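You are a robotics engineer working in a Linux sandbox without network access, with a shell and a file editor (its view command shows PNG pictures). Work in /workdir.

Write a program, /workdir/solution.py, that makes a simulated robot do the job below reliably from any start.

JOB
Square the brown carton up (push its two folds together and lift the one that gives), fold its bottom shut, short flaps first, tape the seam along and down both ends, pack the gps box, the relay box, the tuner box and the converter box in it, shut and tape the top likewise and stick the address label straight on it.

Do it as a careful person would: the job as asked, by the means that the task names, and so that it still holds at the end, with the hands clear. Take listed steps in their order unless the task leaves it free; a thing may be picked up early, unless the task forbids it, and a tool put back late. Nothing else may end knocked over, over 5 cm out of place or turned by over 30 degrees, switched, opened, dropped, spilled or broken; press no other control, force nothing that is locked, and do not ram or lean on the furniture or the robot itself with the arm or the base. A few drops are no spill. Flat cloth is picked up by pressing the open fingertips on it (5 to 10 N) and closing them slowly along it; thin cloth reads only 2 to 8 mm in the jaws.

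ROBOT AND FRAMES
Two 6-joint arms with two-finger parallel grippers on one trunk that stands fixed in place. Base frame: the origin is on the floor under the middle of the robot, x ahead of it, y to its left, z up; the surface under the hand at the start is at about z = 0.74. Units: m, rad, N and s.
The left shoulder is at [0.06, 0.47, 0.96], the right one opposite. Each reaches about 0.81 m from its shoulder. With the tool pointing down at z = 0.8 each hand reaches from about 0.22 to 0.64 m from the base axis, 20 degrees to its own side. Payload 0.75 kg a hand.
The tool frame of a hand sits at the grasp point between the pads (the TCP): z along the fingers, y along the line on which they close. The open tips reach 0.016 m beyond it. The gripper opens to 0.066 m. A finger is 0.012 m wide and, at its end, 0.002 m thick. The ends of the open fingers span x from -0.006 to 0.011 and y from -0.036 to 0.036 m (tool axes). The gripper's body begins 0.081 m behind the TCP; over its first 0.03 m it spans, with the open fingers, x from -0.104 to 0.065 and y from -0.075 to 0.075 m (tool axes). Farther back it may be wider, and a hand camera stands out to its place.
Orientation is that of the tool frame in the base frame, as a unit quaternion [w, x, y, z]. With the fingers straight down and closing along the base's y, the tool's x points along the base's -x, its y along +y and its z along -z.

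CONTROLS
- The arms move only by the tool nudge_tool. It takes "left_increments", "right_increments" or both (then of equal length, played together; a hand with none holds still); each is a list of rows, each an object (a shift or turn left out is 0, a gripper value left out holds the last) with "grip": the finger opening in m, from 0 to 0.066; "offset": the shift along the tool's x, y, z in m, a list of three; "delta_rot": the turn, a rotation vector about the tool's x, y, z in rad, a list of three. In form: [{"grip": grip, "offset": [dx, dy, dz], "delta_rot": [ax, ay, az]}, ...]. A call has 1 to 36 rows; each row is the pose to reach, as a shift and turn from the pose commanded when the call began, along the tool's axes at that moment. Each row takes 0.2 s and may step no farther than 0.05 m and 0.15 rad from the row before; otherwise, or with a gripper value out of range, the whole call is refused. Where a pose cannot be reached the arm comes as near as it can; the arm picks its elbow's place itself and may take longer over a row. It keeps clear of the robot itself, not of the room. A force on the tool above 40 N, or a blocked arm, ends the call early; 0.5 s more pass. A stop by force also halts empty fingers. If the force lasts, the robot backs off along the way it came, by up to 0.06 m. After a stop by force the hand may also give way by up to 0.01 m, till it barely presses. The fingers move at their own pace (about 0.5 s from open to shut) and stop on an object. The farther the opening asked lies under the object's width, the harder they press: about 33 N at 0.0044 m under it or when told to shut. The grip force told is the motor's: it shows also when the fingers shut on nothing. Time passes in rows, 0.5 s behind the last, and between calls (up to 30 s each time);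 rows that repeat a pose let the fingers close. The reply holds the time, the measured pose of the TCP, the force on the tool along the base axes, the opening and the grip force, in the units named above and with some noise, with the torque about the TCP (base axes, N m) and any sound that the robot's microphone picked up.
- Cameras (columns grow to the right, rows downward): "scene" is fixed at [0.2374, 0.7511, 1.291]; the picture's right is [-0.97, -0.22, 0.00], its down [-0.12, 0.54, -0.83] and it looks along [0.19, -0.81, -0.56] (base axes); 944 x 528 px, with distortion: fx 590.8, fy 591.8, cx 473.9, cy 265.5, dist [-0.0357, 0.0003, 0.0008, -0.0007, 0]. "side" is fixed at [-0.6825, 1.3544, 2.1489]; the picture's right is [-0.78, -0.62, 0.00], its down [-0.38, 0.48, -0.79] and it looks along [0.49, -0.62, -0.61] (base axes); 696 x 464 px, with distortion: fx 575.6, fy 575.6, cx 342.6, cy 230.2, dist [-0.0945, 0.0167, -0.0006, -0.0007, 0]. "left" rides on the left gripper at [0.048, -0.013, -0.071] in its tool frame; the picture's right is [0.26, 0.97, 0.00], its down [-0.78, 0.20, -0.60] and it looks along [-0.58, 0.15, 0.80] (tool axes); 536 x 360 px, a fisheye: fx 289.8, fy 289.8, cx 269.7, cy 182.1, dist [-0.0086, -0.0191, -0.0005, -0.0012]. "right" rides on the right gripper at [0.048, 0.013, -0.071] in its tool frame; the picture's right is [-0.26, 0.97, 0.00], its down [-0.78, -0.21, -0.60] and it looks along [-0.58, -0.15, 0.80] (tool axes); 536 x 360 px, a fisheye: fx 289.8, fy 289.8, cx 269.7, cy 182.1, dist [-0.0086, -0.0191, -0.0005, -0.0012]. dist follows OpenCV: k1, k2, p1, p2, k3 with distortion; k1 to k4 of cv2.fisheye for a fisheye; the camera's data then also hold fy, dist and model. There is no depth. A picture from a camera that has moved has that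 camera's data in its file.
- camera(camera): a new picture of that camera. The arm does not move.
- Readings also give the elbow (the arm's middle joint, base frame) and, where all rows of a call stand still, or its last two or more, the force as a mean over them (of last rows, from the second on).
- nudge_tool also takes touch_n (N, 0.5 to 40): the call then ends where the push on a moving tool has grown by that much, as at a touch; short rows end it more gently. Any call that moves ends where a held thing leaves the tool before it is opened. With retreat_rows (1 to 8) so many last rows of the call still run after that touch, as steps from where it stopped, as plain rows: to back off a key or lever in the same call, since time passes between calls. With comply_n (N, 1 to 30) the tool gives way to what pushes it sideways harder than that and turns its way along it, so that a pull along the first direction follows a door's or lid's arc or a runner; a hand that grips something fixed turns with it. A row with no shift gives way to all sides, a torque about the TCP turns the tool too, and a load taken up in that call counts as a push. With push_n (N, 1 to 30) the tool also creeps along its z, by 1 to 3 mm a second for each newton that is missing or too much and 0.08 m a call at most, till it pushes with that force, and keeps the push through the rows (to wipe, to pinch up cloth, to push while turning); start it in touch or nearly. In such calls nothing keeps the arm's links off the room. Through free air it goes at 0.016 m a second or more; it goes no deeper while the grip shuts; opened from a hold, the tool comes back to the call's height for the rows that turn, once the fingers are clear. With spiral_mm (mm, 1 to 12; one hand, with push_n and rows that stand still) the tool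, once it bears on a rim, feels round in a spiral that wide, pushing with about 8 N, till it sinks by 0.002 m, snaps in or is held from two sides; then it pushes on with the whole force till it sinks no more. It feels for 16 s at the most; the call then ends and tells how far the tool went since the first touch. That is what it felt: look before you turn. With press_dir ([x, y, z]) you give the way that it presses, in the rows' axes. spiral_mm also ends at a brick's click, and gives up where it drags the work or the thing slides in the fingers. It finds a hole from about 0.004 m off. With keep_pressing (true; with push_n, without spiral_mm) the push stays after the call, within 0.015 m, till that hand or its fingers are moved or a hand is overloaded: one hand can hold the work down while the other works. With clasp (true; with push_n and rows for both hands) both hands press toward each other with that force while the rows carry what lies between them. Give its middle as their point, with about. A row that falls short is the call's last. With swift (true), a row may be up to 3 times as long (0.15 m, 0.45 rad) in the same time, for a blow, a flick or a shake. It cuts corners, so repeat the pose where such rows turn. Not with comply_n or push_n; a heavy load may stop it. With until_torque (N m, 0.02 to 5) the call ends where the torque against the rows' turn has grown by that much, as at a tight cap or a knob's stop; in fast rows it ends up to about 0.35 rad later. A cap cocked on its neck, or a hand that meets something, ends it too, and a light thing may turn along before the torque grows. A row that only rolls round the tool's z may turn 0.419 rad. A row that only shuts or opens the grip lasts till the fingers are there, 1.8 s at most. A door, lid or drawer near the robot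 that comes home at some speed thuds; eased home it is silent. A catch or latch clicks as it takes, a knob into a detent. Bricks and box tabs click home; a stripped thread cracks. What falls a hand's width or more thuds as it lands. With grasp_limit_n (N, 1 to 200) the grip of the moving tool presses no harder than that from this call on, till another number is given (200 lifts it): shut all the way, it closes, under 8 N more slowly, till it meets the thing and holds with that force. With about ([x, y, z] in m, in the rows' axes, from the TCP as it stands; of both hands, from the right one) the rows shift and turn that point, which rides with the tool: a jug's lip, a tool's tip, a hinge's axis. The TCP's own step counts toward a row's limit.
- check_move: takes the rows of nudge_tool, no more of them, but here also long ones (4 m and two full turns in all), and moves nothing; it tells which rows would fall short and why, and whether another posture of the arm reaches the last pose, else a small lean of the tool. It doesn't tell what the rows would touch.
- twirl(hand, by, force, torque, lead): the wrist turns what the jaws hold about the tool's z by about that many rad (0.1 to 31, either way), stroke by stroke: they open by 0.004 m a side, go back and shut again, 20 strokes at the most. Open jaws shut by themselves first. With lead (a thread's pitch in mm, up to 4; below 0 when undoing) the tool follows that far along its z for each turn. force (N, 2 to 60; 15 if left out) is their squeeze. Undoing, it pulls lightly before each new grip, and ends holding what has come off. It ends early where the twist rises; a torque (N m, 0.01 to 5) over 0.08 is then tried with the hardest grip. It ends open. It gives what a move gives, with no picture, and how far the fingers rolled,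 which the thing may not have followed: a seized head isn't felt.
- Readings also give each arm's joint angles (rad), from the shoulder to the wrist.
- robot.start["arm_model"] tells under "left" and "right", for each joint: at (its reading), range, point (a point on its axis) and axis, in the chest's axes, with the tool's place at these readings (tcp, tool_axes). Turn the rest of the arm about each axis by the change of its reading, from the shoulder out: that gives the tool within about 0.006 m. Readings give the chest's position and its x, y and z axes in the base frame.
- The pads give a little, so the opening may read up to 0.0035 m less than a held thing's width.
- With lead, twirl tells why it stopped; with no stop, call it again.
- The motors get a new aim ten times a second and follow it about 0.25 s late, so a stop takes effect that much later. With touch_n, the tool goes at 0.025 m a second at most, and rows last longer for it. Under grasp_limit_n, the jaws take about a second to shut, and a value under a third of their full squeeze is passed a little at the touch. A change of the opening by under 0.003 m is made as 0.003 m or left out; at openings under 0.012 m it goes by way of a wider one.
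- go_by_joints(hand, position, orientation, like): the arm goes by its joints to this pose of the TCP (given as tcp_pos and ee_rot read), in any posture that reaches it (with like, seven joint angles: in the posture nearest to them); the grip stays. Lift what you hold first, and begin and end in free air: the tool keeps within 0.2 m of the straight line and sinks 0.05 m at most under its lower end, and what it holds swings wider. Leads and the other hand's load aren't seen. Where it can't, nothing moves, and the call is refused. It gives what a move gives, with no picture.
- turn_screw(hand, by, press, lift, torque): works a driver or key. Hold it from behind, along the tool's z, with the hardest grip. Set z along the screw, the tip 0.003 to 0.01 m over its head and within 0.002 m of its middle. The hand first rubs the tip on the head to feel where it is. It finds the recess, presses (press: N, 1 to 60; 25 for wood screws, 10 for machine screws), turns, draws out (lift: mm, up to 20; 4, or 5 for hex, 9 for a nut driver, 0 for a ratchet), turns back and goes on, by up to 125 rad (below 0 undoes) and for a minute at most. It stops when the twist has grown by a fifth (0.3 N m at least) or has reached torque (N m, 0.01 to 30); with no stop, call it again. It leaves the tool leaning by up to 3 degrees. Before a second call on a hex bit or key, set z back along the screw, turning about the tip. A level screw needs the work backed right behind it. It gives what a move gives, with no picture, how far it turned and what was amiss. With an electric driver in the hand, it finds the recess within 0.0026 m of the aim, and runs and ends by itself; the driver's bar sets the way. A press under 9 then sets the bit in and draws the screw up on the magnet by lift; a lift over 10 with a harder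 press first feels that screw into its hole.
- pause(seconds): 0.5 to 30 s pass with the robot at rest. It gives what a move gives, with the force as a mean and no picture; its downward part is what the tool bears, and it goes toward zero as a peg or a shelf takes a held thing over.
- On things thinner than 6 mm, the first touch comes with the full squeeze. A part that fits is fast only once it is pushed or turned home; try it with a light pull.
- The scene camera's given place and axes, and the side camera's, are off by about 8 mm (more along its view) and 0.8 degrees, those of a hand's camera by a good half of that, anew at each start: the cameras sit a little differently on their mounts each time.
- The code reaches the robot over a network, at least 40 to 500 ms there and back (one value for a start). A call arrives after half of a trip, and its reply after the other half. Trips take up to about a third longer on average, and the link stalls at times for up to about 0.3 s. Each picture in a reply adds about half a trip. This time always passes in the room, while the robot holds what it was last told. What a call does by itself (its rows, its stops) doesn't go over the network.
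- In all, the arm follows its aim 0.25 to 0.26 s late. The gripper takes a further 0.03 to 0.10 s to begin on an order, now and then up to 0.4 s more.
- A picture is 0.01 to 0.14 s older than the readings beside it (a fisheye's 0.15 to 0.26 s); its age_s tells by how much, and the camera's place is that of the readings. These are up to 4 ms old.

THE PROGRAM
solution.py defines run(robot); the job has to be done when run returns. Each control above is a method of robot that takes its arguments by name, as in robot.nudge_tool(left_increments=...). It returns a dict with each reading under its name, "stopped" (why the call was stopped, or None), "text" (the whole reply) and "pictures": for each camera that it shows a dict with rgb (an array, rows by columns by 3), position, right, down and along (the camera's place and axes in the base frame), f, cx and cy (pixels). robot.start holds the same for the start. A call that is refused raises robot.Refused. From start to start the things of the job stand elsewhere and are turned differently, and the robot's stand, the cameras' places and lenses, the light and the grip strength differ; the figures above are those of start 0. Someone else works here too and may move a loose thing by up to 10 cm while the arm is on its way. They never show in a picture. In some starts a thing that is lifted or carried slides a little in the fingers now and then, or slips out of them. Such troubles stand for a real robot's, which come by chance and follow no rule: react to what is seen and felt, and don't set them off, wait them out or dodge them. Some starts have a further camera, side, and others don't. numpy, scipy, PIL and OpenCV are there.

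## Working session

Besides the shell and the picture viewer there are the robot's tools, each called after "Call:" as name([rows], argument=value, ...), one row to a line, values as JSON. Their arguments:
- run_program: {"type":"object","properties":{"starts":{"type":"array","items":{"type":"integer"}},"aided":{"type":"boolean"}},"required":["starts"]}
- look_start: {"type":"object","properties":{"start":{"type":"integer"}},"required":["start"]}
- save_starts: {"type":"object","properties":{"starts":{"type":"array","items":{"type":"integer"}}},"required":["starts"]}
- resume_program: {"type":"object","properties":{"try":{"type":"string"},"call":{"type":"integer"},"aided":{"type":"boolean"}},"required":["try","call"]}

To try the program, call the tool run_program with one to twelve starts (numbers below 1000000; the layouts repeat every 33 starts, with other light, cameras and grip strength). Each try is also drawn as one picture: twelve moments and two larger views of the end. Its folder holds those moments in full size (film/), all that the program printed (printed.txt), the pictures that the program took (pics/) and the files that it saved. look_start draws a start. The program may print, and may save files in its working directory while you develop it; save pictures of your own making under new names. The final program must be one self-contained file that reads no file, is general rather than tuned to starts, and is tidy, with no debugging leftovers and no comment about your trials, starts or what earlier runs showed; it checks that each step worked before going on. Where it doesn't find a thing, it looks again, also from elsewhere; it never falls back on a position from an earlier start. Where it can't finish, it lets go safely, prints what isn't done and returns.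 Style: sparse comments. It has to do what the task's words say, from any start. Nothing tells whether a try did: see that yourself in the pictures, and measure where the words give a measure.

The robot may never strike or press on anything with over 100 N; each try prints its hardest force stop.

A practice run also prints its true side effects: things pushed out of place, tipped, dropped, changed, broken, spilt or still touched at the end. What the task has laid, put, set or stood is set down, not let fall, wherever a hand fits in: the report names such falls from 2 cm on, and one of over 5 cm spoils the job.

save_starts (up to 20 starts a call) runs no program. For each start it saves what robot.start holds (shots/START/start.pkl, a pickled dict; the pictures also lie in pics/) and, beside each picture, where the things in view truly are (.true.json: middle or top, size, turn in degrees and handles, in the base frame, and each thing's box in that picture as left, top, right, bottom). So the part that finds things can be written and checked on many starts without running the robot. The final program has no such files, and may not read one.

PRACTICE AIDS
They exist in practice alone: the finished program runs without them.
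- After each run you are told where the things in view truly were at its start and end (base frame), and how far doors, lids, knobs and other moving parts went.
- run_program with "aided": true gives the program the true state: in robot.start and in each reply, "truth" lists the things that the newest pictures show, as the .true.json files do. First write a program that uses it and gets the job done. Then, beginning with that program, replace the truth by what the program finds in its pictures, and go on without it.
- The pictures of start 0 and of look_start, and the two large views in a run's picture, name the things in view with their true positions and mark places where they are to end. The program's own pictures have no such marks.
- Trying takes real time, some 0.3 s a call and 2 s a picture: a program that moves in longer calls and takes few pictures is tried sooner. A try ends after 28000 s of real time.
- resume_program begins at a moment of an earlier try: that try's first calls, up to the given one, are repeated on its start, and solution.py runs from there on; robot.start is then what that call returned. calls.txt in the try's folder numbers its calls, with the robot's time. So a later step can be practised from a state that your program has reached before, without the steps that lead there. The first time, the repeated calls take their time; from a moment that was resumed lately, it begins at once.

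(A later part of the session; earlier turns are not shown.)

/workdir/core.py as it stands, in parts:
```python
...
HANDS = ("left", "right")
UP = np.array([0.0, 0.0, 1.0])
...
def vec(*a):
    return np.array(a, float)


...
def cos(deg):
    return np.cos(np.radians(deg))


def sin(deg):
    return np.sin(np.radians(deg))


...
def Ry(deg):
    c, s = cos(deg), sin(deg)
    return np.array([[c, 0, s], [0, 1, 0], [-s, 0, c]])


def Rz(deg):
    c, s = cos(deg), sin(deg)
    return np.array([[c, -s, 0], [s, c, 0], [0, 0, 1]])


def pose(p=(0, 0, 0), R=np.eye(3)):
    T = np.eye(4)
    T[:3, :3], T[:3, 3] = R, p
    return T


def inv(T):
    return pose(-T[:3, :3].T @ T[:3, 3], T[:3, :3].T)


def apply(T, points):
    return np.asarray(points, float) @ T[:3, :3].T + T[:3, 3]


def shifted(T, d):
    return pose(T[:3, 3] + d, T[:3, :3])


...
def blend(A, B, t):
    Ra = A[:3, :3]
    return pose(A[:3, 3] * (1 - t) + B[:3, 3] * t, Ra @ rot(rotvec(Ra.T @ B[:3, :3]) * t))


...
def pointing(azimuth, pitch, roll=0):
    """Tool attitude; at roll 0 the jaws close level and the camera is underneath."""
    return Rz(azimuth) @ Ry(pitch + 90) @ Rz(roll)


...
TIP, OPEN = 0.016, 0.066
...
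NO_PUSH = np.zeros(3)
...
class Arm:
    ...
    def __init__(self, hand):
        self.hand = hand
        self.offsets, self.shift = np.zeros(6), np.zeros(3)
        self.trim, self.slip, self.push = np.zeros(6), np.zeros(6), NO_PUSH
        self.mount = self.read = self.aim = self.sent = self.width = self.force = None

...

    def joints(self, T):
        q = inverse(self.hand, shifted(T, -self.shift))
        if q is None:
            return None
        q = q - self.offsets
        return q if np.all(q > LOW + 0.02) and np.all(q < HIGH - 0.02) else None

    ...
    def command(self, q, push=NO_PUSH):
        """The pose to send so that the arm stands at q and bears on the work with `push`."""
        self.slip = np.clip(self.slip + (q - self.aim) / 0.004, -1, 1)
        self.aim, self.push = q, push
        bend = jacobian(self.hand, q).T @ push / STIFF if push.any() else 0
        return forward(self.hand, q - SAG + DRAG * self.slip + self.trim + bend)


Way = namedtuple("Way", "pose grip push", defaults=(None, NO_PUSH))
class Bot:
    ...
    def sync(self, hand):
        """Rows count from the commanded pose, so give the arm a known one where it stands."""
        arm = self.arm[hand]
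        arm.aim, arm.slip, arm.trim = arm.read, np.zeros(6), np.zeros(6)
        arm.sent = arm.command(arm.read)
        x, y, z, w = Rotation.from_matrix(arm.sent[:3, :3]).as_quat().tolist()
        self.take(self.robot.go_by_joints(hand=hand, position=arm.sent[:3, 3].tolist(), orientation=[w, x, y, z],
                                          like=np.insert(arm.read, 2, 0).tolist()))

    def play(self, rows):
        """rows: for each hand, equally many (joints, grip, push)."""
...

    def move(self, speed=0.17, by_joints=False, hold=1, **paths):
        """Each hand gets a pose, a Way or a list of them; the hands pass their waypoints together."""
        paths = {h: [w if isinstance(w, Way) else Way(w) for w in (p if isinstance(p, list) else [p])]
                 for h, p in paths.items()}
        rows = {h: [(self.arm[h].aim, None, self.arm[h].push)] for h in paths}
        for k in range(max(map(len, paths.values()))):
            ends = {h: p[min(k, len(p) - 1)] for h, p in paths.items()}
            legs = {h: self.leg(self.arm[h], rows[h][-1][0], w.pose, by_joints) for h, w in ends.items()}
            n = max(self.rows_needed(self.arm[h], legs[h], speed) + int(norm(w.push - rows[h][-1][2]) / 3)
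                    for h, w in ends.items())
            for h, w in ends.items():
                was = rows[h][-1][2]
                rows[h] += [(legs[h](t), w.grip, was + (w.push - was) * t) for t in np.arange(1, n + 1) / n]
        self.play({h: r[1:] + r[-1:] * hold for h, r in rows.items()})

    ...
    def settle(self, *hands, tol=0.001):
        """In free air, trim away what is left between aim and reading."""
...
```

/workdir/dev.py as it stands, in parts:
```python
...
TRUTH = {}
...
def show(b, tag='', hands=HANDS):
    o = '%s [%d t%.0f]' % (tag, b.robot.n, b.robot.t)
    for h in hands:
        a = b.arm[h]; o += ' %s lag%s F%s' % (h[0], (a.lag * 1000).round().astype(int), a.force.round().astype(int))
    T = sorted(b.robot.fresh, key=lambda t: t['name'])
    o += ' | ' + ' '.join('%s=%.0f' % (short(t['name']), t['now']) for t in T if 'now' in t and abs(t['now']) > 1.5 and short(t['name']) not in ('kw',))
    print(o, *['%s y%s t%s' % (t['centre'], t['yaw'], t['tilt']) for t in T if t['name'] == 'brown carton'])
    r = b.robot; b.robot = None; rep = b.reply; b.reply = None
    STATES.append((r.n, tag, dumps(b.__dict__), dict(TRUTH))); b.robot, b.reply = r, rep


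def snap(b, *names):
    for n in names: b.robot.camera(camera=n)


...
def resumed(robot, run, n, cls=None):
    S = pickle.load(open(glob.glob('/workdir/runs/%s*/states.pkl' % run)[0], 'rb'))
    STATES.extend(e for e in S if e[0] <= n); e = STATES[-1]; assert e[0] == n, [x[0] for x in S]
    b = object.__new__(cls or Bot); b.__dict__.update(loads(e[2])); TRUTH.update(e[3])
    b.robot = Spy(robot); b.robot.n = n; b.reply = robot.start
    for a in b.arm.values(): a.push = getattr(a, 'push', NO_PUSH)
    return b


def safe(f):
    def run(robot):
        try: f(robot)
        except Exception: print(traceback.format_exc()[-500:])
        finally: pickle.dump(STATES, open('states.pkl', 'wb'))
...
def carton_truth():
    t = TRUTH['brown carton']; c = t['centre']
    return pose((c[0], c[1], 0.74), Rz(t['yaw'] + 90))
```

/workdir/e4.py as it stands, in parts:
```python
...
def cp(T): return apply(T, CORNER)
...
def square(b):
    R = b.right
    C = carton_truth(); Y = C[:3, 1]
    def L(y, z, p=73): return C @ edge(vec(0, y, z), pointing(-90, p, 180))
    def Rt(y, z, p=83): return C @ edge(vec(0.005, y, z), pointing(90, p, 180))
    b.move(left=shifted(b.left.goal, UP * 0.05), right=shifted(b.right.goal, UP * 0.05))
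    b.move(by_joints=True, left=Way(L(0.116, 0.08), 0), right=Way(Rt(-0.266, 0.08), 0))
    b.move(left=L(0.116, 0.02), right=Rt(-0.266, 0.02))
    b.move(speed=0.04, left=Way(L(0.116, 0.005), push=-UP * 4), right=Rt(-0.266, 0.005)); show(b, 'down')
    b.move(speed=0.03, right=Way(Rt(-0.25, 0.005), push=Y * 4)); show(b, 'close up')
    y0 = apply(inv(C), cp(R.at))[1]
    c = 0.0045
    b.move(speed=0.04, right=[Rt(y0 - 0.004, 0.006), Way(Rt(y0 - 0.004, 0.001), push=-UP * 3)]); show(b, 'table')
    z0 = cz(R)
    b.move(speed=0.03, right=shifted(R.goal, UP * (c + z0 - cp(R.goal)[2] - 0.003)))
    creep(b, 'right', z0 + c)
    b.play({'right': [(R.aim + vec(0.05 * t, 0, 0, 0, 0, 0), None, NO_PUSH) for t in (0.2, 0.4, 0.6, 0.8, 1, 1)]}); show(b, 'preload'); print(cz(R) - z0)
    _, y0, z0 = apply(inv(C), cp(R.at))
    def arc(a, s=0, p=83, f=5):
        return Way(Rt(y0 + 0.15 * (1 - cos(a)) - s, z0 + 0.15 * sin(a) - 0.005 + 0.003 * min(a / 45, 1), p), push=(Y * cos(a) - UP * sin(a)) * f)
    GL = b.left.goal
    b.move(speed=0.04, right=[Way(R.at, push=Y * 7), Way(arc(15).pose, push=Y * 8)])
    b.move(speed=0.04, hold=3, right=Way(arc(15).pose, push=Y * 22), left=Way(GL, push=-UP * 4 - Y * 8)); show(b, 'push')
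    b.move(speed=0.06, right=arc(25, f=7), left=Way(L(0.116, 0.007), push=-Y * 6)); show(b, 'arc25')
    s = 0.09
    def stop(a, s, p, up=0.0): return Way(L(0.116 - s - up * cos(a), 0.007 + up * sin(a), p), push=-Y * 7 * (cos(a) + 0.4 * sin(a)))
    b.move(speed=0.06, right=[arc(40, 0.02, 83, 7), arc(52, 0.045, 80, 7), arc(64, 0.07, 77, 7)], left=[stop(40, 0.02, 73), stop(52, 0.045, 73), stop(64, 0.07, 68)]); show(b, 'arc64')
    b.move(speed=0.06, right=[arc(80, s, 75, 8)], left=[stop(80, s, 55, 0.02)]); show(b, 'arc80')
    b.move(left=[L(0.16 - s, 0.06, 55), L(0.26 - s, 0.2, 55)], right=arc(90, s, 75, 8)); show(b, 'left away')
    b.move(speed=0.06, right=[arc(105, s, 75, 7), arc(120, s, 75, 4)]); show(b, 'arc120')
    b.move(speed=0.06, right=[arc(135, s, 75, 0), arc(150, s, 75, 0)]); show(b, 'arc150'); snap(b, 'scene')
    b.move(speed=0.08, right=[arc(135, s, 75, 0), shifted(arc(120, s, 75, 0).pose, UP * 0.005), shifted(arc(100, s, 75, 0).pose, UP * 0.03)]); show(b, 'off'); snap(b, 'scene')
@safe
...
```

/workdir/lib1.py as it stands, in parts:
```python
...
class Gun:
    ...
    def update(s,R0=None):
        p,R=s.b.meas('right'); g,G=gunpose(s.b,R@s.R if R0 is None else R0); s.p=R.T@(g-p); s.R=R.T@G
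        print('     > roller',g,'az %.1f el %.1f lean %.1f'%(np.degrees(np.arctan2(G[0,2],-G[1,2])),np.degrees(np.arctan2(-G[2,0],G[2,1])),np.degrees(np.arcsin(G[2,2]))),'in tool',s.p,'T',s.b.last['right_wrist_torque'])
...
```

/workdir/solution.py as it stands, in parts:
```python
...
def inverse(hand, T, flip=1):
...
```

```bash
cd /workdir && python3 - <<'EOF'
s=open('e4.py').read()
s=s.replace("def L(y, z, p=73)","def L(y, z, p=78.5)").replace("c = 0.0045","c = 0.0042").replace("L(0.116, 0.005)","L(0.116, 0.004)")
a=s.index("    b.move(speed=0.04, right=[Way(R.at"); e=s.index("    s = 0.09")
s=s[:a]+'''    span = lambda: norm(cp(R.at) - cp(b.left.at))
    b.move(speed=0.04, right=[Way(R.at, push=Y * 7), Way(arc(12).pose, push=Y * 8)]); d0 = span()
    for a, f in ((12, 10), (12, 13), (12, 16), (28, 21)):
        b.move(speed=0.04, hold=2, right=Way(arc(a).pose, push=(Y - UP * sin(a / 2)) * f), left=Way(GL, push=-UP * 4 - Y * (f - 8) * 0.7)); show(b, 'push %d %.1f' % (f, (d0 - span()) * 1000))
    if d0 - span() < 0.006: return
    b.move(speed=0.06, right=arc(30, f=7), left=Way(L(0.116, 0.007, 75), push=-Y * 6)); show(b, 'arc30')
'''+s[e:]
open('e4.py','w').write(s)
EOF
./mk e4.py; python3 dry.py 029 8 | grep -v lag | head -5
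```

```text
0.011139382105355033
```

Call:
resume_program(try="029_start34", call=8, aided=true)

```text
start 34: the program ran to its end; ended at 56 s after 25 calls; force stops 0; side effects: none; picture: runs/042_start34/film.png
truly, at the start (base frame, m): brown carton middle [0.462, 0.041, 0.742], turned -86.0 degrees; gps box middle [0.508, 0.296, 0.76], turned 106.0 degrees; brown carton inside top [0.418, 0.038, 0.818], turned -86.0 degrees; relay box middle [0.475, 0.381, 0.757], turned 106.0 degrees; tuner box middle [0.39, 0.26, 0.756], turned 106.0 degrees; converter box middle [0.358, 0.347, 0.762], turned 106.0 degrees; address label middle [0.334, -0.519, 0.815], turned -104.0 degrees; brown carton back bottom flap middle [0.385, -0.115, 0.751], turned to 0.0 degrees (shut 90.0, open 0.0); brown carton front bottom flap middle [0.373, 0.034, 0.742], turned to 0.0 degrees (shut 90.0, open 0.0); brown carton left bottom flap middle [0.375, 0.07, 0.748], turned to 0.0 degrees (shut 90.0, open 0.0); brown carton right bottom flap middle [0.392, -0.15, 0.744], turned to -0.0 degrees (shut 90.0, open 0.0); black order tray middle [0.43, 0.321, 0.747], turned 106.0 degrees; brown carton back wall middle [0.474, -0.108, 0.751], turned to 178.0 degrees (shut 90.0, open 0.0); brown carton left wall middle [0.459, 0.076, 0.748], turned to 2.0 degrees (shut 90.0, open 0.0); brown carton left top flap middle [0.544, 0.083, 0.748], turned to 0.0 degrees (shut 90.0, open 0.0); brown carton back top flap middle [0.562, -0.101, 0.751], turned to 0.0 degrees (shut 90.0, open 0.0)
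truly, at the end (base frame, m): brown carton middle [0.403, -0.021, 0.742], turned -86.0 degrees; gps box middle [0.508, 0.296, 0.76], turned 106.0 degrees; brown carton inside top [0.359, -0.024, 0.818], turned -86.0 degrees; relay box middle [0.475, 0.381, 0.757], turned 106.0 degrees; tuner box middle [0.39, 0.26, 0.756], turned 106.0 degrees; converter box middle [0.358, 0.347, 0.762], turned 106.0 degrees; address label middle [0.334, -0.519, 0.815], turned -104.0 degrees; brown carton back wall middle [0.404, -0.039, 0.894], turned to 97.2 degrees (shut 90.0, open 0.0); brown carton right wall middle [0.411, -0.142, 0.818], turned to 82.8 degrees (shut 90.0, open 0.0); brown carton back top flap middle [0.493, -0.033, 0.894], turned to 0.0 degrees (shut 90.0, open 0.0); brown carton back bottom flap middle [0.316, -0.045, 0.894], turned to 0.0 degrees (shut 90.0, open 0.0); brown carton right top flap middle [0.496, -0.136, 0.818], turned to -0.0 degrees (shut 90.0, open 0.0); brown carton right bottom flap middle [0.326, -0.147, 0.818], turned to 0.0 degrees (shut 90.0, open 0.0); brown carton left wall middle [0.397, 0.082, 0.818], turned to 82.8 degrees (shut 90.0, open 0.0); brown carton left top flap middle [0.481, 0.087, 0.818], turned to 0.0 degrees (shut 90.0, open 0.0); black order tray middle [0.43, 0.321, 0.747], turned 106.0 degrees
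truly, parts that move: brown carton back bottom flap turns from 90 (shut) to 0 (open) degrees: 0 at the start, 0 to 0 on the way, 0 at the end; brown carton front bottom flap turns from 90 (shut) to 0 (open) degrees: 0 at the start, 0 to 0.1 on the way, 0 at the end; brown carton left bottom flap turns from 90 (shut) to 0 (open) degrees: 0 at the start, 0 to 0 on the way, 0 at the end; brown carton right bottom flap turns from 90 (shut) to 0 (open) degrees: -0 at the start, -0 to -0 on the way, 0 at the end; brown carton back wall turns from 90 (shut) to 0 (open) degrees: 178 at the start, 45 to 178 on the way, 97.2 at the end; brown carton left wall turns from 90 (shut) to 0 (open) degrees: 2 at the start, 2 to 135.1 on the way, 82.8 at the end; brown carton left top flap turns from 90 (shut) to 0 (open) degrees: 0 at the start, 0 to 0 on the way, 0 at the end; brown carton back top flap turns from 90 (shut) to 0 (open) degrees: 0 at the start, 0 to 0 on the way, 0 at the end
down [13 t22] l lag[ 1 -2  0] F[-5  5 15] r lag[-1 -2 -3] F[0 2 4] | lw=2 [0.411, 0.049, 0.742] y-89.0 t0
close up [14 t24] l lag[-1 -3  0] F[ 0  2 10] r lag[ 0 -3  0] F[-4 -4  0] | lw=2 [0.41, 0.062, 0.742] y-88.0 t0
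table [15 t25] l lag[-2 -3  0] F[-2  3 10] r lag[-2 -1  0] F[-1 -1  9] | lw=2 [0.41, 0.061, 0.742] y-88.0 t0
preload [19 t30] l lag[-5 -6  0] F[-2  4 13] r lag[-8 10  1] F[ 4 -3 -2] | lw=2 [0.411, 0.065, 0.742] y-89.0 t0
0.005265712968063774
push 10 -0.3 [21 t34] l lag[ -8 -10  -1] F[-2  7 13] r lag[ 0 -2  1] F[ 0 -9 -2] | lw=2 [0.412, 0.069, 0.749] y-89.0 t4
push 13 0.1 [22 t35] l lag[ -7 -12   1] F[-2 11 12] r lag[ 1 -4  1] F[  0 -11  -2] | lw=6 [0.412, 0.07, 0.746] y-89.0 t2
push 16 1.4 [23 t36] l lag[ -8 -12   0] F[ 0 12 12] r lag[ 2 -5  1] F[  0 -12  -1] | lw=12 [0.412, 0.07, 0.742] y-89.0 t0
push 21 10.5 [24 t39] l lag[ -8 -12   0] F[-1 16 13] r lag[ 2 -7 -2] F[  0 -18   5] | lw=29 [0.412, 0.07, 0.742] y-89.0 t0
arc30 [25 t41] l lag[-6 -7  2] F[ 3  6 -3] r lag[1 0 2] F[ 0 -8 -1] | lw=30 [0.411, 0.065, 0.742] y-89.0 t0
arc64 [26 t43] l lag[-7 -5  0] F[-3 11  0] r lag[-1  5  3] F[ 3 -3  5] | lw=63 [0.412, -0.008, 0.743] y-89.0 t1
arc80 [27 t45] l lag[ 0 -2  8] F[ 4  2 -4] r lag[-3  5  0] F[-3 -4  5] | lw=85 [0.409, -0.033, 0.75] y-87.0 t4
left away [28 t47] l lag[ 0  0 -1] F[ 0  0 -2] r lag[-4  3  0] F[-3 -3 10] | lw=91 [0.408, -0.03, 0.742] y-87.0 t0
arc120 [29 t50] l lag[ 0 -1 -1] F[ 0 -1 -3] r lag[-2  1  0] F[-3 -1  5] | lw=122 [0.408, -0.03, 0.742] y-87.0 t0
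arc150 [30 t53] l lag[ 0 -1 -2] F[ 1 -1 -2] r lag[-16   0 -33] F[ -7 -14  25] | lw=135 [0.42, -0.001, 0.742] y-87.0 t0
off [32 t56] l lag[ 0 -1 -3] F[ 0 -1 -2] r lag[-1  0  4] F[ 5  4 -2] | lw=83 rw=83 [0.403, -0.021, 0.742] y-86.0 t0
```

```bash
cd /workdir
cat > e5.py <<'EOF'
CORNER = vec(0.0105, 0, TIP)
def edge(p, R): return pose(p - R @ CORNER, R)
def cp(T): return apply(T, CORNER)
def cz(a): return cp(a.at)[2]
def creep(b, h, z):
    a = b.arm[h]
    for _ in range(7):
        e = z - cz(a)
        if e < 0.0005: break
        b.move(speed=0.03, **{h: shifted(a.goal, UP * min(0.8 * e, 0.004))})
def square(b):
    R = b.right
    C = carton_truth(); Y = C[:3, 1]
    def L(y, z, p=78.5): return C @ edge(vec(0, y, z), pointing(-90, p, 180))
    def Rt(y, z, p=77): return C @ edge(vec(0.005, y, z), pointing(90, p, 180))
    b.move(left=shifted(b.left.goal, UP * 0.05), right=shifted(b.right.goal, UP * 0.05))
    b.move(by_joints=True, left=Way(L(0.114, 0.08), 0), right=Way(Rt(-0.266, 0.08), 0))
    b.move(left=L(0.114, 0.02), right=Rt(-0.266, 0.02))
    b.move(speed=0.04, left=Way(L(0.114, 0.004), push=-UP * 6), right=Rt(-0.266, 0.007)); show(b, 'down')
    b.move(speed=0.03, right=Way(Rt(-0.25, 0.007), push=Y * 3)); show(b, 'close up')
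    y0 = apply(inv(C), cp(R.at))[1]
    c = 0.0035
    b.move(speed=0.04, right=[Rt(y0 - 0.004, 0.008), Way(Rt(y0 - 0.004, 0.003), push=-UP * 3)]); show(b, 'table')
    z0 = cz(R)
    b.move(speed=0.03, right=shifted(R.goal, UP * (c + z0 - cp(R.goal)[2] - 0.003)))
    creep(b, 'right', z0 + c)
    b.play({'right': [(R.aim + vec(0.05 * t, 0, 0, 0, 0, 0), None, NO_PUSH) for t in (0.2, 0.4, 0.6, 0.8, 1, 1)]}); show(b, 'preload'); print(cz(R) - z0)
    _, yl, zl = apply(inv(C), cp(b.left.at)); _, yr, zr = apply(inv(C), cp(R.at))
    GR = R.at
    def arc(a, s=0, p=78.5, f=5):
        return Way(L(yl - 0.22 * (1 - cos(a)) + s, zl + 0.22 * sin(a), p), push=(-Y * cos(a) - UP * sin(a)) * f)
    def stop(a, s, p, up=0.0, f=7): return Way(Rt(yr + s + up * cos(a), zr + up * sin(a), p), push=Y * f * (cos(a) + 0.4 * sin(a)))
    span = lambda: norm(cp(R.at) - cp(b.left.at))
    b.move(speed=0.04, left=[Way(b.left.at, push=-Y * 7), arc(8, f=8)], right=Way(GR, push=Y * 8)); d0 = span(); show(b, 'lift')
    for a, f in ((8, 12), (8, 16), (8, 21), (25, 20)):
        b.move(speed=0.04, hold=2, left=Way(arc(a).pose, push=(-Y - UP * sin(a / 2)) * f), right=Way(GR, push=Y * f)); show(b, 'push %d %.1f' % (f, (d0 - span()) * 1000))
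    if d0 - span() < 0.005: return
    b.move(speed=0.06, left=arc(27, f=7), right=stop(27, 0, 77)); show(b, 'arc27')
    s = 0.17
    b.move(speed=0.07, left=[arc(40, 0.04, 75, 7), arc(52, 0.08, 70, 7), arc(64, 0.12, 65, 7)], right=[stop(40, 0.04, 75), stop(52, 0.08, 73), stop(64, 0.12, 68)]); show(b, 'arc64')
    b.move(speed=0.07, left=[arc(80, s, 60, 8)], right=[stop(80, s, 55, 0.012)]); show(b, 'arc80')
    b.move(right=[Rt(yr + s - 0.05, 0.07, 55), Rt(yr + s - 0.2, 0.26, 55)], left=arc(90, s, 60, 8)); show(b, 'away')
    b.move(speed=0.07, left=[arc(105, s, 60, 7), arc(120, s, 55, 5)]); show(b, 'arc120')
    b.move(speed=0.07, hold=10, left=[arc(135, s, 50, 4)]); show(b, 'arc135'); snap(b, 'scene')
    b.move(speed=0.08, left=[arc(120, s, 55, 0), shifted(arc(105, s, 60, 0).pose, UP * 0.005), shifted(arc(92, s, 60, 0).pose, UP * 0.03)]); show(b, 'off'); snap(b, 'scene')
@safe
def run(robot):
    b = resumed(robot, '029', 8); snap(b, 'scene')
    square(b)
EOF
./mk e5.py; python3 dry.py 029 8 | grep -v lag | head -5
```

```text
0.010361929412843085
```

Call:
resume_program(try="029_start34", call=8, aided=true)

```text
start 34: the program ran to its end; ended at 60 s after 26 calls; force stops 0; side effects: none; picture: runs/043_start34/film.png
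truly, at the start (base frame, m): brown carton middle [0.462, 0.041, 0.742], turned -86.0 degrees; gps box middle [0.508, 0.296, 0.76], turned 106.0 degrees; brown carton inside top [0.418, 0.038, 0.818], turned -86.0 degrees; relay box middle [0.475, 0.381, 0.757], turned 106.0 degrees; tuner box middle [0.39, 0.26, 0.756], turned 106.0 degrees; converter box middle [0.358, 0.347, 0.762], turned 106.0 degrees; address label middle [0.334, -0.519, 0.815], turned -104.0 degrees; brown carton back bottom flap middle [0.385, -0.115, 0.751], turned to 0.0 degrees (shut 90.0, open 0.0); brown carton front bottom flap middle [0.373, 0.034, 0.742], turned to 0.0 degrees (shut 90.0, open 0.0); brown carton left bottom flap middle [0.375, 0.07, 0.748], turned to 0.0 degrees (shut 90.0, open 0.0); brown carton right bottom flap middle [0.392, -0.15, 0.744], turned to -0.0 degrees (shut 90.0, open 0.0); black order tray middle [0.43, 0.321, 0.747], turned 106.0 degrees; brown carton back wall middle [0.474, -0.108, 0.751], turned to 178.0 degrees (shut 90.0, open 0.0); brown carton left wall middle [0.459, 0.076, 0.748], turned to 2.0 degrees (shut 90.0, open 0.0); brown carton left top flap middle [0.544, 0.083, 0.748], turned to 0.0 degrees (shut 90.0, open 0.0); brown carton back top flap middle [0.562, -0.101, 0.751], turned to 0.0 degrees (shut 90.0, open 0.0)
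truly, at the end (base frame, m): brown carton middle [0.413, 0.017, 0.742], turned -87.0 degrees; gps box middle [0.508, 0.296, 0.76], turned 106.0 degrees; brown carton inside top [0.368, 0.015, 0.818], turned -87.0 degrees; relay box middle [0.475, 0.381, 0.757], turned 106.0 degrees; tuner box middle [0.39, 0.26, 0.756], turned 106.0 degrees; converter box middle [0.358, 0.347, 0.762], turned 106.0 degrees; address label middle [0.334, -0.519, 0.815], turned -104.0 degrees; brown carton left wall middle [0.41, 0.071, 0.793], turned to 39.7 degrees (shut 90.0, open 0.0); brown carton back wall middle [0.418, -0.098, 0.841], turned to 140.3 degrees (shut 90.0, open 0.0); brown carton left top flap middle [0.495, 0.074, 0.793], turned to 0.2 degrees (shut 90.0, open 0.0); brown carton left bottom flap middle [0.326, 0.067, 0.793], turned to 0.2 degrees (shut 90.0, open 0.0); brown carton right wall middle [0.42, -0.152, 0.79], turned to 39.7 degrees (shut 90.0, open 0.0); brown carton back bottom flap middle [0.329, -0.102, 0.841], turned to -0.0 degrees (shut 90.0, open 0.0); brown carton back top flap middle [0.507, -0.094, 0.841], turned to -0.0 degrees (shut 90.0, open 0.0); brown carton right bottom flap middle [0.335, -0.155, 0.79], turned to 0.5 degrees (shut 90.0, open 0.0); red tape gun middle [0.431, -0.31, 0.769], turned -3.0 degrees
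truly, parts that move: brown carton back bottom flap turns from 90 (shut) to 0 (open) degrees: 0 at the start, 0 to 0 on the way, -0 at the end; brown carton front bottom flap turns from 90 (shut) to 0 (open) degrees: 0 at the start, 0 to 0.1 on the way, 0.1 at the end; brown carton left bottom flap turns from 90 (shut) to 0 (open) degrees: 0 at the start, 0 to 0.2 on the way, 0.2 at the end; brown carton right bottom flap turns from 90 (shut) to 0 (open) degrees: -0 at the start, -0 to 0.5 on the way, 0.5 at the end; brown carton back wall turns from 90 (shut) to 0 (open) degrees: 178 at the start, 91.8 to 178 on the way, 140.3 at the end; brown carton left wall turns from 90 (shut) to 0 (open) degrees: 2 at the start, 2 to 88.2 on the way, 39.7 at the end; brown carton left top flap turns from 90 (shut) to 0 (open) degrees: 0 at the start, 0 to 0.2 on the way, 0.2 at the end; brown carton back top flap turns from 90 (shut) to 0 (open) degrees: 0 at the start, 0 to 0 on the way, -0 at the end
down [13 t22] l lag[ 2 -2  0] F[-7  6 19] r lag[ 1 -7 -4] F[-1  2  5] | lw=2 [0.411, 0.049, 0.743] y-89.0 t1
close up [14 t24] l lag[-2 -4  0] F[ 0  2 12] r lag[-1 -2  0] F[-3 -6  2] | lw=2 [0.41, 0.061, 0.742] y-88.0 t0
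table [15 t25] l lag[-1 -4  0] F[-2  2 12] r lag[-1 -2  0] F[ 0 -1  7] | lw=2 [0.41, 0.06, 0.742] y-88.0 t0
preload [20 t31] l lag[-5 -7  0] F[-1  5 14] r lag[-9 11  2] F[ 3 -3 -1] | lw=2 [0.411, 0.064, 0.742] y-89.0 t0
0.004252708970498231
lift [21 t34] l lag[ 0 -2  5] F[ 4  5 -2] r lag[-1 -1 -1] F[-3 -9  0] | lw=2 [0.409, 0.064, 0.759] y-88.0 t4
push 12 1.8 [22 t35] l lag[ 2 -1  4] F[ 1  9 -1] r lag[-2 -1  0] F[ -2 -13   0] | lw=8 [0.408, 0.064, 0.755] y-88.0 t7
push 16 2.0 [23 t36] l lag[ 2 -1  4] F[ 0 15 -2] r lag[-1 -1  0] F[  1 -16   0] | lw=8 [0.408, 0.064, 0.755] y-88.0 t7
push 21 1.8 [24 t38] l lag[ 1 -1  3] F[ 1 18 -1] r lag[-1 -1  0] F[ -1 -23   0] | lw=8 [0.408, 0.064, 0.755] y-88.0 t7
push 20 9.1 [25 t41] l lag[-3  0 -3] F[-1 21  5] r lag[-2 -1  0] F[ -3 -23   1] | lw=27 [0.412, 0.055, 0.789] y-89.0 t26
arc27 [26 t42] l lag[-2 -4  2] F[-2  8  0] r lag[-1 -2  0] F[-1 -9 -1] | lw=27 [0.412, 0.056, 0.79] y-88.0 t26
arc64 [27 t45] l lag[-1 -2  0] F[3 2 6] r lag[-2  3  2] F[-4 -9  0] | lw=64 [0.409, 0.124, 0.84] y-87.0 t63
arc80 [28 t47] l lag[-1 -4 -1] F[3 2 9] r lag[-6  6  2] F[-2 -9  0] | lw=84 [0.408, 0.144, 0.851] y-85.0 t78
away [29 t50] l lag[-4 -1 -2] F[-2  4 12] r lag[0 0 1] F[ 0  0 -3] | lw=88 [0.41, 0.123, 0.853] y-88.0 t88
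arc120 [30 t53] l lag[-4 -8 11] F[-4  4  0] r lag[0 0 0] F[ 1  0 -2] | lw=65 [0.416, -0.019, 0.842] y-88.0 t65
arc135 [31 t56] l lag[-8 -8  8] F[-2  2  0] r lag[ 0  0 -1] F[ 2  0 -3] | lw=64 [0.417, -0.048, 0.843] y-88.0 t65
off [33 t60] l lag[-1  0  2] F[ 4 -4  0] r lag[ 0  0 -2] F[ 0  1 -2] | lw=40 [0.413, 0.017, 0.742] y-87.0 t0
```

```bash
cd /workdir
python3 - <<'EOF'
s=open('/workdir/e4.py').read()
s=s[:s.index('@safe')]
s=s.replace("b.move(speed=0.06, right=[arc(135, s, 75, 0), arc(150, s, 75, 0)]); show(b, 'arc150'); snap(b, 'scene')","b.move(speed=0.06, hold=12, right=[arc(135, s, 75, 4)]); show(b, 'arc135')")
s=s.replace("right=[arc(135, s, 75, 0), shifted(arc(120","right=[shifted(arc(120").replace("show(b, 'off'); snap(b, 'scene')","show(b, 'off')")
s=s.replace("((12, 10), (12, 13), (12, 16), (28, 21))","((12, 20), (28, 20))").replace("push=-UP * 4), right=Rt","push=-UP * 7), right=Rt")
s+='''
def clasp(K, phi, half, f=0.0, lean=35):
    out = {}
    for h, s in (('left', 1), ('right', -1)):
        R = Ry(phi) @ pointing(-90 * s, lean, 0)
        out[h] = Way(K @ pose(vec(0, s * half, 0) - R @ vec(-0.0055, 0, TIP), R), OPEN, -s * f * K[:3, 1])
    return out
def both(ways): return {h: [w[h] for w in ways] for h in HANDS}
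def turn(b, K0, K1, a0, a1, top):
    b.move(by_joints=True, **clasp(shifted(K0, UP * 0.12), a0, 0.16)); show(b, 'by')
    b.move(**both([clasp(K0, a0, 0.135)])); b.settle(*HANDS); show(b, 'beside')
    b.move(speed=0.05, **both([clasp(K0, a0, 0.1135), clasp(K0, a0, 0.1135, 7)])); show(b, 'clasped')
    def at(t):
        K = blend(K0, K1, t); K[2, 3] = top; return clasp(K, a0 + (a1 - a0) * t, 0.1135, 7)
    b.move(speed=0.1, **both([at(0)])); show(b, 'lifted')
    b.move(speed=0.1, **both([at(t) for t in np.linspace(0, 1, 7)[1:]])); show(b, 'turned')
    b.move(speed=0.05, **clasp(K1, a1, 0.1135, 7)); show(b, 'set')
    b.move(speed=0.05, **both([clasp(K1, a1, 0.1135, 0), clasp(K1, a1, 0.14)])); show(b, 'let go')
'''
open('/workdir/st1.py','w').write(s)
EOF
cat > e6.py <<'EOF'
@safe
def run(robot):
    b = resumed(robot, '029', 8); snap(b, 'scene')
    square(b)
    C = carton_truth(); th = TRUTH['brown carton left wall']['now']
    K0 = C @ pose((0, -0.075 * cos(th), 0.0035 + 0.075 * sin(th)))
    K1 = pose((0.43, -0.06, 0.74 + 0.1265 + 0.002), Rz(10))
    b.move(right=shifted(b.right.goal, vec(0, -0.1, 0.05)))
    turn(b, K0, K1, -30, 60, 0.74 + 0.16); snap(b, 'scene')
EOF
./mk st1.py e6.py; sed -i 's/if d0 - span() < 0.006: return/if d0 - span() < 0.006 and b.right.force.any() and "Fake" not in str(b.robot.r): return/' st1.py; ./mk st1.py e6.py; python3 dry.py 029 8 | grep -v lag | head -15
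```

```text
0.011139382105355033
ine 248, in move
    legs = {h: self.leg(self.arm[h], rows[h][-1][0], w.pose, by_joints) for h, w in ends.items()}
               ~~~~~~~~^^^^^^^^^^^^^^^^^^^^^^^^^^^^^^^^^^^^^^^^^^^^^^^^
  File "/workdir/solution.py", line 258, in leg
    q1, T0 = arm.need(T), arm.true_pose(q0)
             ~~~~~~~~^^^
  File "/workdir/solution.py", line 170, in need
    raise Failed("the %s hand cannot reach %s" % (self.hand, T[:3, 3].round(3)))
<run_path>.Failed: the left hand cannot reach [0.407 0.15  0.87 ]
```

Call:
resume_program(try="029_start34", call=8, aided=true)

```text
start 34: the program ran to its end; ended at 64 s after 24 calls; force stops 0; side effects: none; picture: runs/044_start34/film.png
truly, at the start (base frame, m): brown carton middle [0.462, 0.041, 0.742], turned -86.0 degrees; gps box middle [0.508, 0.296, 0.76], turned 106.0 degrees; brown carton inside top [0.418, 0.038, 0.818], turned -86.0 degrees; relay box middle [0.475, 0.381, 0.757], turned 106.0 degrees; tuner box middle [0.39, 0.26, 0.756], turned 106.0 degrees; converter box middle [0.358, 0.347, 0.762], turned 106.0 degrees; address label middle [0.334, -0.519, 0.815], turned -104.0 degrees; brown carton back bottom flap middle [0.385, -0.115, 0.751], turned to 0.0 degrees (shut 90.0, open 0.0); brown carton front bottom flap middle [0.373, 0.034, 0.742], turned to 0.0 degrees (shut 90.0, open 0.0); brown carton left bottom flap middle [0.375, 0.07, 0.748], turned to 0.0 degrees (shut 90.0, open 0.0); brown carton right bottom flap middle [0.392, -0.15, 0.744], turned to -0.0 degrees (shut 90.0, open 0.0); black order tray middle [0.43, 0.321, 0.747], turned 106.0 degrees; brown carton back wall middle [0.474, -0.108, 0.751], turned to 178.0 degrees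 (shut 90.0, open 0.0); brown carton left wall middle [0.459, 0.076, 0.748], turned to 2.0 degrees (shut 90.0, open 0.0); brown carton left top flap middle [0.544, 0.083, 0.748], turned to 0.0 degrees (shut 90.0, open 0.0); brown carton back top flap middle [0.562, -0.101, 0.751], turned to 0.0 degrees (shut 90.0, open 0.0)
truly, at the end (base frame, m): brown carton middle [0.41, -0.031, 0.742], turned -86.0 degrees; gps box middle [0.508, 0.296, 0.76], turned 106.0 degrees; brown carton inside top [0.365, -0.035, 0.818], turned -86.0 degrees; relay box middle [0.475, 0.381, 0.757], turned 106.0 degrees; tuner box middle [0.39, 0.26, 0.756], turned 106.0 degrees; converter box middle [0.358, 0.347, 0.762], turned 106.0 degrees; address label middle [0.334, -0.519, 0.815], turned -104.0 degrees; brown carton right wall middle [0.418, -0.149, 0.818], turned to 85.1 degrees (shut 90.0, open 0.0); brown carton left wall middle [0.403, 0.074, 0.819], turned to 85.1 degrees (shut 90.0, open 0.0); brown carton right bottom flap middle [0.333, -0.155, 0.818], turned to 0.0 degrees (shut 90.0, open 0.0); brown carton left bottom flap middle [0.318, 0.068, 0.819], turned to 0.0 degrees (shut 90.0, open 0.0); brown carton right top flap middle [0.503, -0.144, 0.818], turned to -0.0 degrees (shut 90.0, open 0.0); brown carton left top flap middle [0.487, 0.08, 0.819], turned to 0.0 degrees (shut 90.0, open 0.0); brown carton back wall middle [0.411, -0.044, 0.895], turned to 94.9 degrees (shut 90.0, open 0.0); brown carton back bottom flap middle [0.322, -0.05, 0.895], turned to 0.1 degrees (shut 90.0, open 0.0); brown carton back top flap middle [0.499, -0.038, 0.895], turned to 0.1 degrees (shut 90.0, open 0.0)
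truly, parts that move: brown carton back bottom flap turns from 90 (shut) to 0 (open) degrees: 0 at the start, 0 to 0.1 on the way, 0.1 at the end; brown carton front bottom flap turns from 90 (shut) to 0 (open) degrees: 0 at the start, 0 to 0.1 on the way, 0 at the end; brown carton left bottom flap turns from 90 (shut) to 0 (open) degrees: 0 at the start, 0 to 0 on the way, 0 at the end; brown carton right bottom flap turns from 90 (shut) to 0 (open) degrees: -0 at the start, -0 to -0 on the way, 0 at the end; brown carton back wall turns from 90 (shut) to 0 (open) degrees: 178 at the start, 45 to 178 on the way, 94.9 at the end; brown carton left wall turns from 90 (shut) to 0 (open) degrees: 2 at the start, 2 to 135 on the way, 85.1 at the end; brown carton left top flap turns from 90 (shut) to 0 (open) degrees: 0 at the start, 0 to 0 on the way, 0 at the end; brown carton back top flap turns from 90 (shut) to 0 (open) degrees: 0 at the start, 0 to 0.1 on the way, 0.1 at the end
down [13 t22] l lag[ 3 -2 -1] F[-6  7 22] r lag[ 1 -2 -2] F[-1  1  4] | lw=2 [0.411, 0.049, 0.742] y-89.0 t0
close up [14 t24] l lag[-2 -3 -1] F[ 0  2 13] r lag[ 0 -4 -1] F[-3 -6  2] | lw=2 [0.41, 0.062, 0.742] y-88.0 t0
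table [15 t25] l lag[-1 -2  0] F[-1  1 14] r lag[-2 -3 -1] F[-2 -1  8] | lw=2 [0.41, 0.061, 0.743] y-88.0 t0
preload [19 t30] l lag[-5 -7  0] F[-1  4 16] r lag[-9 10  2] F[ 4 -3 -2] | lw=2 [0.411, 0.065, 0.742] y-89.0 t0
0.0048197985484057515
push 20 2.2 [21 t35] l lag[ -7 -11   0] F[-5 15 13] r lag[ 1 -4  0] F[  1 -17  -2] | lw=11 [0.412, 0.07, 0.742] y-89.0 t0
push 20 10.7 [22 t37] l lag[ -7 -11   0] F[-3 17 12] r lag[ 1 -5 -1] F[  0 -18   4] | lw=29 [0.412, 0.069, 0.742] y-89.0 t0
arc30 [23 t39] l lag[-7 -7  2] F[ 3  6 -3] r lag[0 0 0] F[ 0 -7  1] | lw=30 [0.412, 0.065, 0.742] y-89.0 t0
arc64 [24 t41] l lag[-6 -7  0] F[-4 11  2] r lag[-2  6  4] F[ 2 -4  5] | lw=63 [0.413, -0.006, 0.743] y-89.0 t1
arc80 [25 t42] l lag[-1 -2  5] F[ 4  2 -4] r lag[-3  6  0] F[-2 -5  6] | lw=86 [0.411, -0.033, 0.751] y-87.0 t5
left away [26 t45] l lag[0 0 1] F[ 1  1 -2] r lag[-4  5  0] F[-2 -3 10] | lw=90 [0.409, -0.029, 0.742] y-86.0 t0
arc120 [27 t48] l lag[0 0 0] F[ 1 -1 -1] r lag[-1  0  0] F[-4 -2  5] | lw=122 [0.409, -0.029, 0.742] y-86.0 t0
arc135 [28 t51] l lag[-1  0 -1] F[2 0 0] r lag[-7  6 -2] F[-3 -5  8] | lw=135 [0.415, -0.03, 0.742] y-86.0 t0
off [29 t54] l lag[-1  0 -2] F[ 1  0 -1] r lag[1 0 4] F[4 2 0] | lw=85 [0.41, -0.031, 0.742] y-86.0 t0
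by [32 t64] l lag[-2  1 -2] F[ 0 -1  1] r lag[-1  0 -1] F[ 4  1 -2] | lw=85 [0.41, -0.031, 0.742] y-86.0 t0
/ 3)
            ~~~~~~~~~~~~~~~~^^^^^^^^^^^^^^^^^^^^^^^^^^^^^
  File "solution.py", line 265, in rows_needed
    qs = [leg(t) for t in np.linspace(0, 1, 7)]
          ~~~^^^
  File "solution.py", line 261, in <lambda>
    return lambda t: arm.need(blend(T0, T, t))
                     ~~~~~~~~^^^^^^^^^^^^^^^^^
  File "solution.py", line 170, in need
    raise Failed("the %s hand cannot reach %s" % (self.hand, T[:3, 3].round(3)))
<run_path>.Failed: the left hand cannot reach [0.396 0.13  0.902]
```

```bash
cd /workdir && cat > pl.py <<'EOF'
import runpy,numpy as np
globals().update(runpy.run_path('/workdir/solution.py'))
np.set_printoptions(precision=2,suppress=True,linewidth=200)
def qs(h,Ts):
    for T in Ts:
        q=inverse(h,T.pose if isinstance(T,Way) else T); print('  ',h,None if q is None else np.degrees(q).round().astype(int))
EOF
python3 -c "
from pl import *
for h in HANDS:
  for y in (0,-0.12):
    print(h,y)
    qs(h,[clasp(pose((0.42,y,z)),a,0.1135)[h] for a,z in ((-30,.82),(-30,.9),(0,.9),(30,.9),(60,.9),(60,.87))])
"
```

```text
left 0
   left [ 30  31 121 122  41 173]
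   left [  30   18  120  106   36 -168]
   left [  26   23  107   74   50 -116]
   left [ 23  33  93  67  70 -86]
   left [ 21  44  81  71  88 -62]
   left [ 21  48  81  71  87 -65]
left -0.12
   left [ 45  39 102 128  29 180]
   left [  45   28  102  108   24 -158]
   left [  39   33   89   72   42 -101]
   left [ 35  43  75  68  64 -73]
   left [ 33  54  61  75  82 -49]
   left [ 33  58  60  76  81 -52]
right 0
   right [ 30  31 121 122  41 173]
   right [  30   18  120  106   36 -168]
   right [  26   23  107   74   50 -116]
   right [ 23  33  93  67  70 -86]
   right [ 21  44  81  71  88 -62]
   right [ 21  48  81  71  87 -65]
right -0.12
   right [ 11  27 130 105  51 170]
   right [  11   12  130   93   49 -170]
   right [   9   18  116   68   61 -125]
   right [  8  28 102  60  79 -95]
   right [  7  40  90  62  97 -71]
   right [  7  43  90  61  95 -74]
```

```bash
cd /workdir && python3 - <<'EOF'
s=open('core.py').read()
s=s.replace("self.hand = hand\n","self.hand, self.flip = hand, 1\n")
s=s.replace('''    def joints(self, T):
        q = inverse(self.hand, shifted(T, -self.shift))''','''    def joints(self, T, flip=0):
        q = inverse(self.hand, shifted(T, -self.shift), flip or self.flip)''')
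s=s.replace('''        arm.sent = arm.command(arm.read)
''','''        arm.flip = 1 if arm.read[4] + arm.offsets[4] > 0 else -1
        arm.sent = arm.command(arm.read)
''')
s=s.replace('''    def move(self, speed=0.17, by_joints=False, hold=1, **paths):
        """Each hand gets a pose, a Way or a list of them; the hands pass their waypoints together."""
''','''    def move(self, speed=0.17, by_joints=0, hold=1, **paths):
        """Each hand gets a pose, a Way or a list of them; the hands pass their waypoints together.
        With by_joints they go by their joints, and its sign tells which way the wrist is to bend."""
        for h in paths if by_joints else ():
            self.arm[h].flip = by_joints
''')
open('core.py','w').write(s)
d=open('dev.py').read()
d=d.replace("a.push = getattr(a, 'push', NO_PUSH)","a.push = getattr(a, 'push', NO_PUSH); a.flip = getattr(a, 'flip', 1)")
d=d.replace("o += ' %s lag%s F%s' % (h[0], (a.lag * 1000).round().astype(int), a.force.round().astype(int))","o += ' %s%d,%d,%d F%d,%d,%d' % (h[0], *(a.lag * 1000).round(), *a.force.round())\n        if np.abs(a.aim - a.read).max() > 0.15: o += ' dq%s' % (a.aim - a.read).round(2)")
d=d.replace("print(traceback.format_exc()[-500:])","t = traceback.format_exc().splitlines(); print([l.split()[-3] + l.split()[-1] for l in t if 'solution.py' in l], t[-1])")
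open('dev.py','w').write(d)
s=open('st1.py').read()
s=s.replace("b.move(by_joints=True, **clasp(shifted(K0, UP * 0.12), a0, 0.16))","b.move(by_joints=-1, **clasp(shifted(K0, UP * 0.15), a0, 0.2))").replace("by_joints=True","by_joints=1")
open('st1.py','w').write(s)
EOF
cat > e6.py <<'EOF'
@safe
def run(robot):
    b = resumed(robot, '044', 29); snap(b, 'scene')
    C = carton_truth(); th = TRUTH['brown carton left wall']['now']
    K0 = C @ pose((0, -0.075 * cos(th), 0.0035 + 0.075 * sin(th)))
    K1 = pose((0.43, -0.06, 0.74 + 0.1265 + 0.002), Rz(10))
    b.move(right=shifted(b.right.goal, vec(0, -0.15, 0.05)))
    turn(b, K0, K1, -35, 55, 0.74 + 0.16); snap(b, 'scene')
EOF
./mk st1.py e6.py; python3 dry.py 044 29 | cut -c1-150| head -25; cat runs/044*/calls.txt | sed -n 25,36p | cut -c1-100
```

```text
DRY near singular left [ 0.4092  0.0585  2.1122 -0.3807  0.1989  0.8685]
DRY near singular left [ 0.4135  0.0547  2.1225 -0.44    0.1546  0.8327]
DRY near singular left [ 0.4177  0.0509  2.1327 -0.4994  0.1104  0.7969]
DRY near singular left [ 0.4219  0.047   2.143  -0.5588  0.0662  0.7611]
DRY near singular left [ 0.4262  0.0432  2.1532 -0.6182  0.022   0.7253]
DRY near singular left [ 0.4304  0.0394  2.1635 -0.6776 -0.0223  0.6895]
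DRY near singular left [ 0.4347  0.0356  2.1737 -0.7369 -0.0665  0.6537]
DRY near singular left [ 0.4389  0.0317  2.1839 -0.7963 -0.1107  0.6179]
DRY near singular left [ 0.4432  0.0279  2.1942 -0.8557 -0.1549  0.5821]
DRY near singular left [ 0.4474  0.0241  2.2044 -0.9151 -0.1992  0.5464]
DRY near singular right [ 0.2698  0.0878  1.9374 -0.6918  0.1808  1.0863]
DRY near singular right [ 0.2632  0.0861  1.9516 -0.7483  0.1187  1.0432]
DRY near singular right [ 0.2566  0.0844  1.9659 -0.8048  0.0567  1.    ]
DRY near singular right [ 0.2501  0.0827  1.9802 -0.8613 -0.0054  0.9569]
DRY near singular right [ 0.2435  0.0809  1.9944 -0.9178 -0.0674  0.9138]
DRY near singular right [ 0.237   0.0792  2.0087 -0.9743 -0.1295  0.8706]
DRY near singular right [ 0.2304  0.0775  2.023  -1.0308 -0.1915  0.8275]
by [32 t10] l3,0,-1 F0,0,0 r3,1,-1 F0,0,0 | lw=85 [0.41, -0.031, 0.742] y-86.0 t0
beside [34 t13] l0,0,0 F0,0,0 r0,0,0 F0,0,0 | lw=85 [0.41, -0.031, 0.742] y-86.0 t0
clasped [35 t15] l10,13,-3 F0,0,0 r10,-14,-1 F0,0,0 | lw=85 [0.41, -0.031, 0.742] y-86.0 t0
lifted [36 t17] l10,13,-11 F0,0,0 r10,-14,-9 F0,0,0 | lw=85 [0.41, -0.031, 0.742] y-86.0 t0
turned [37 t22] l7,10,-3 F0,0,0 r10,-16,-1 F0,0,0 | lw=85 [0.41, -0.031, 0.742] y-86.0 t0
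set [38 t23] l6,10,-2 F0,0,0 r9,-17,1 F0,0,0 | lw=85 [0.41, -0.031, 0.742] y-86.0 t0
let go [39 t26] l1,-3,-4 F0,0,0 r2,3,-2 F0,0,0 | lw=85 [0.41, -0.031, 0.742] y-86.0 t0
25 42.3 s nudge_tool
26 45.0 s nudge_tool
27 47.6 s nudge_tool
28 51.4 s nudge_tool
29 54.0 s nudge_tool
30 55.5 s nudge_tool
31 63.3 s nudge_tool
32 64.3 s nudge_tool
```

```bash
cd /workdir && sed -i "/DRY near singular/d" dry.py
```

```text
(no output)
```

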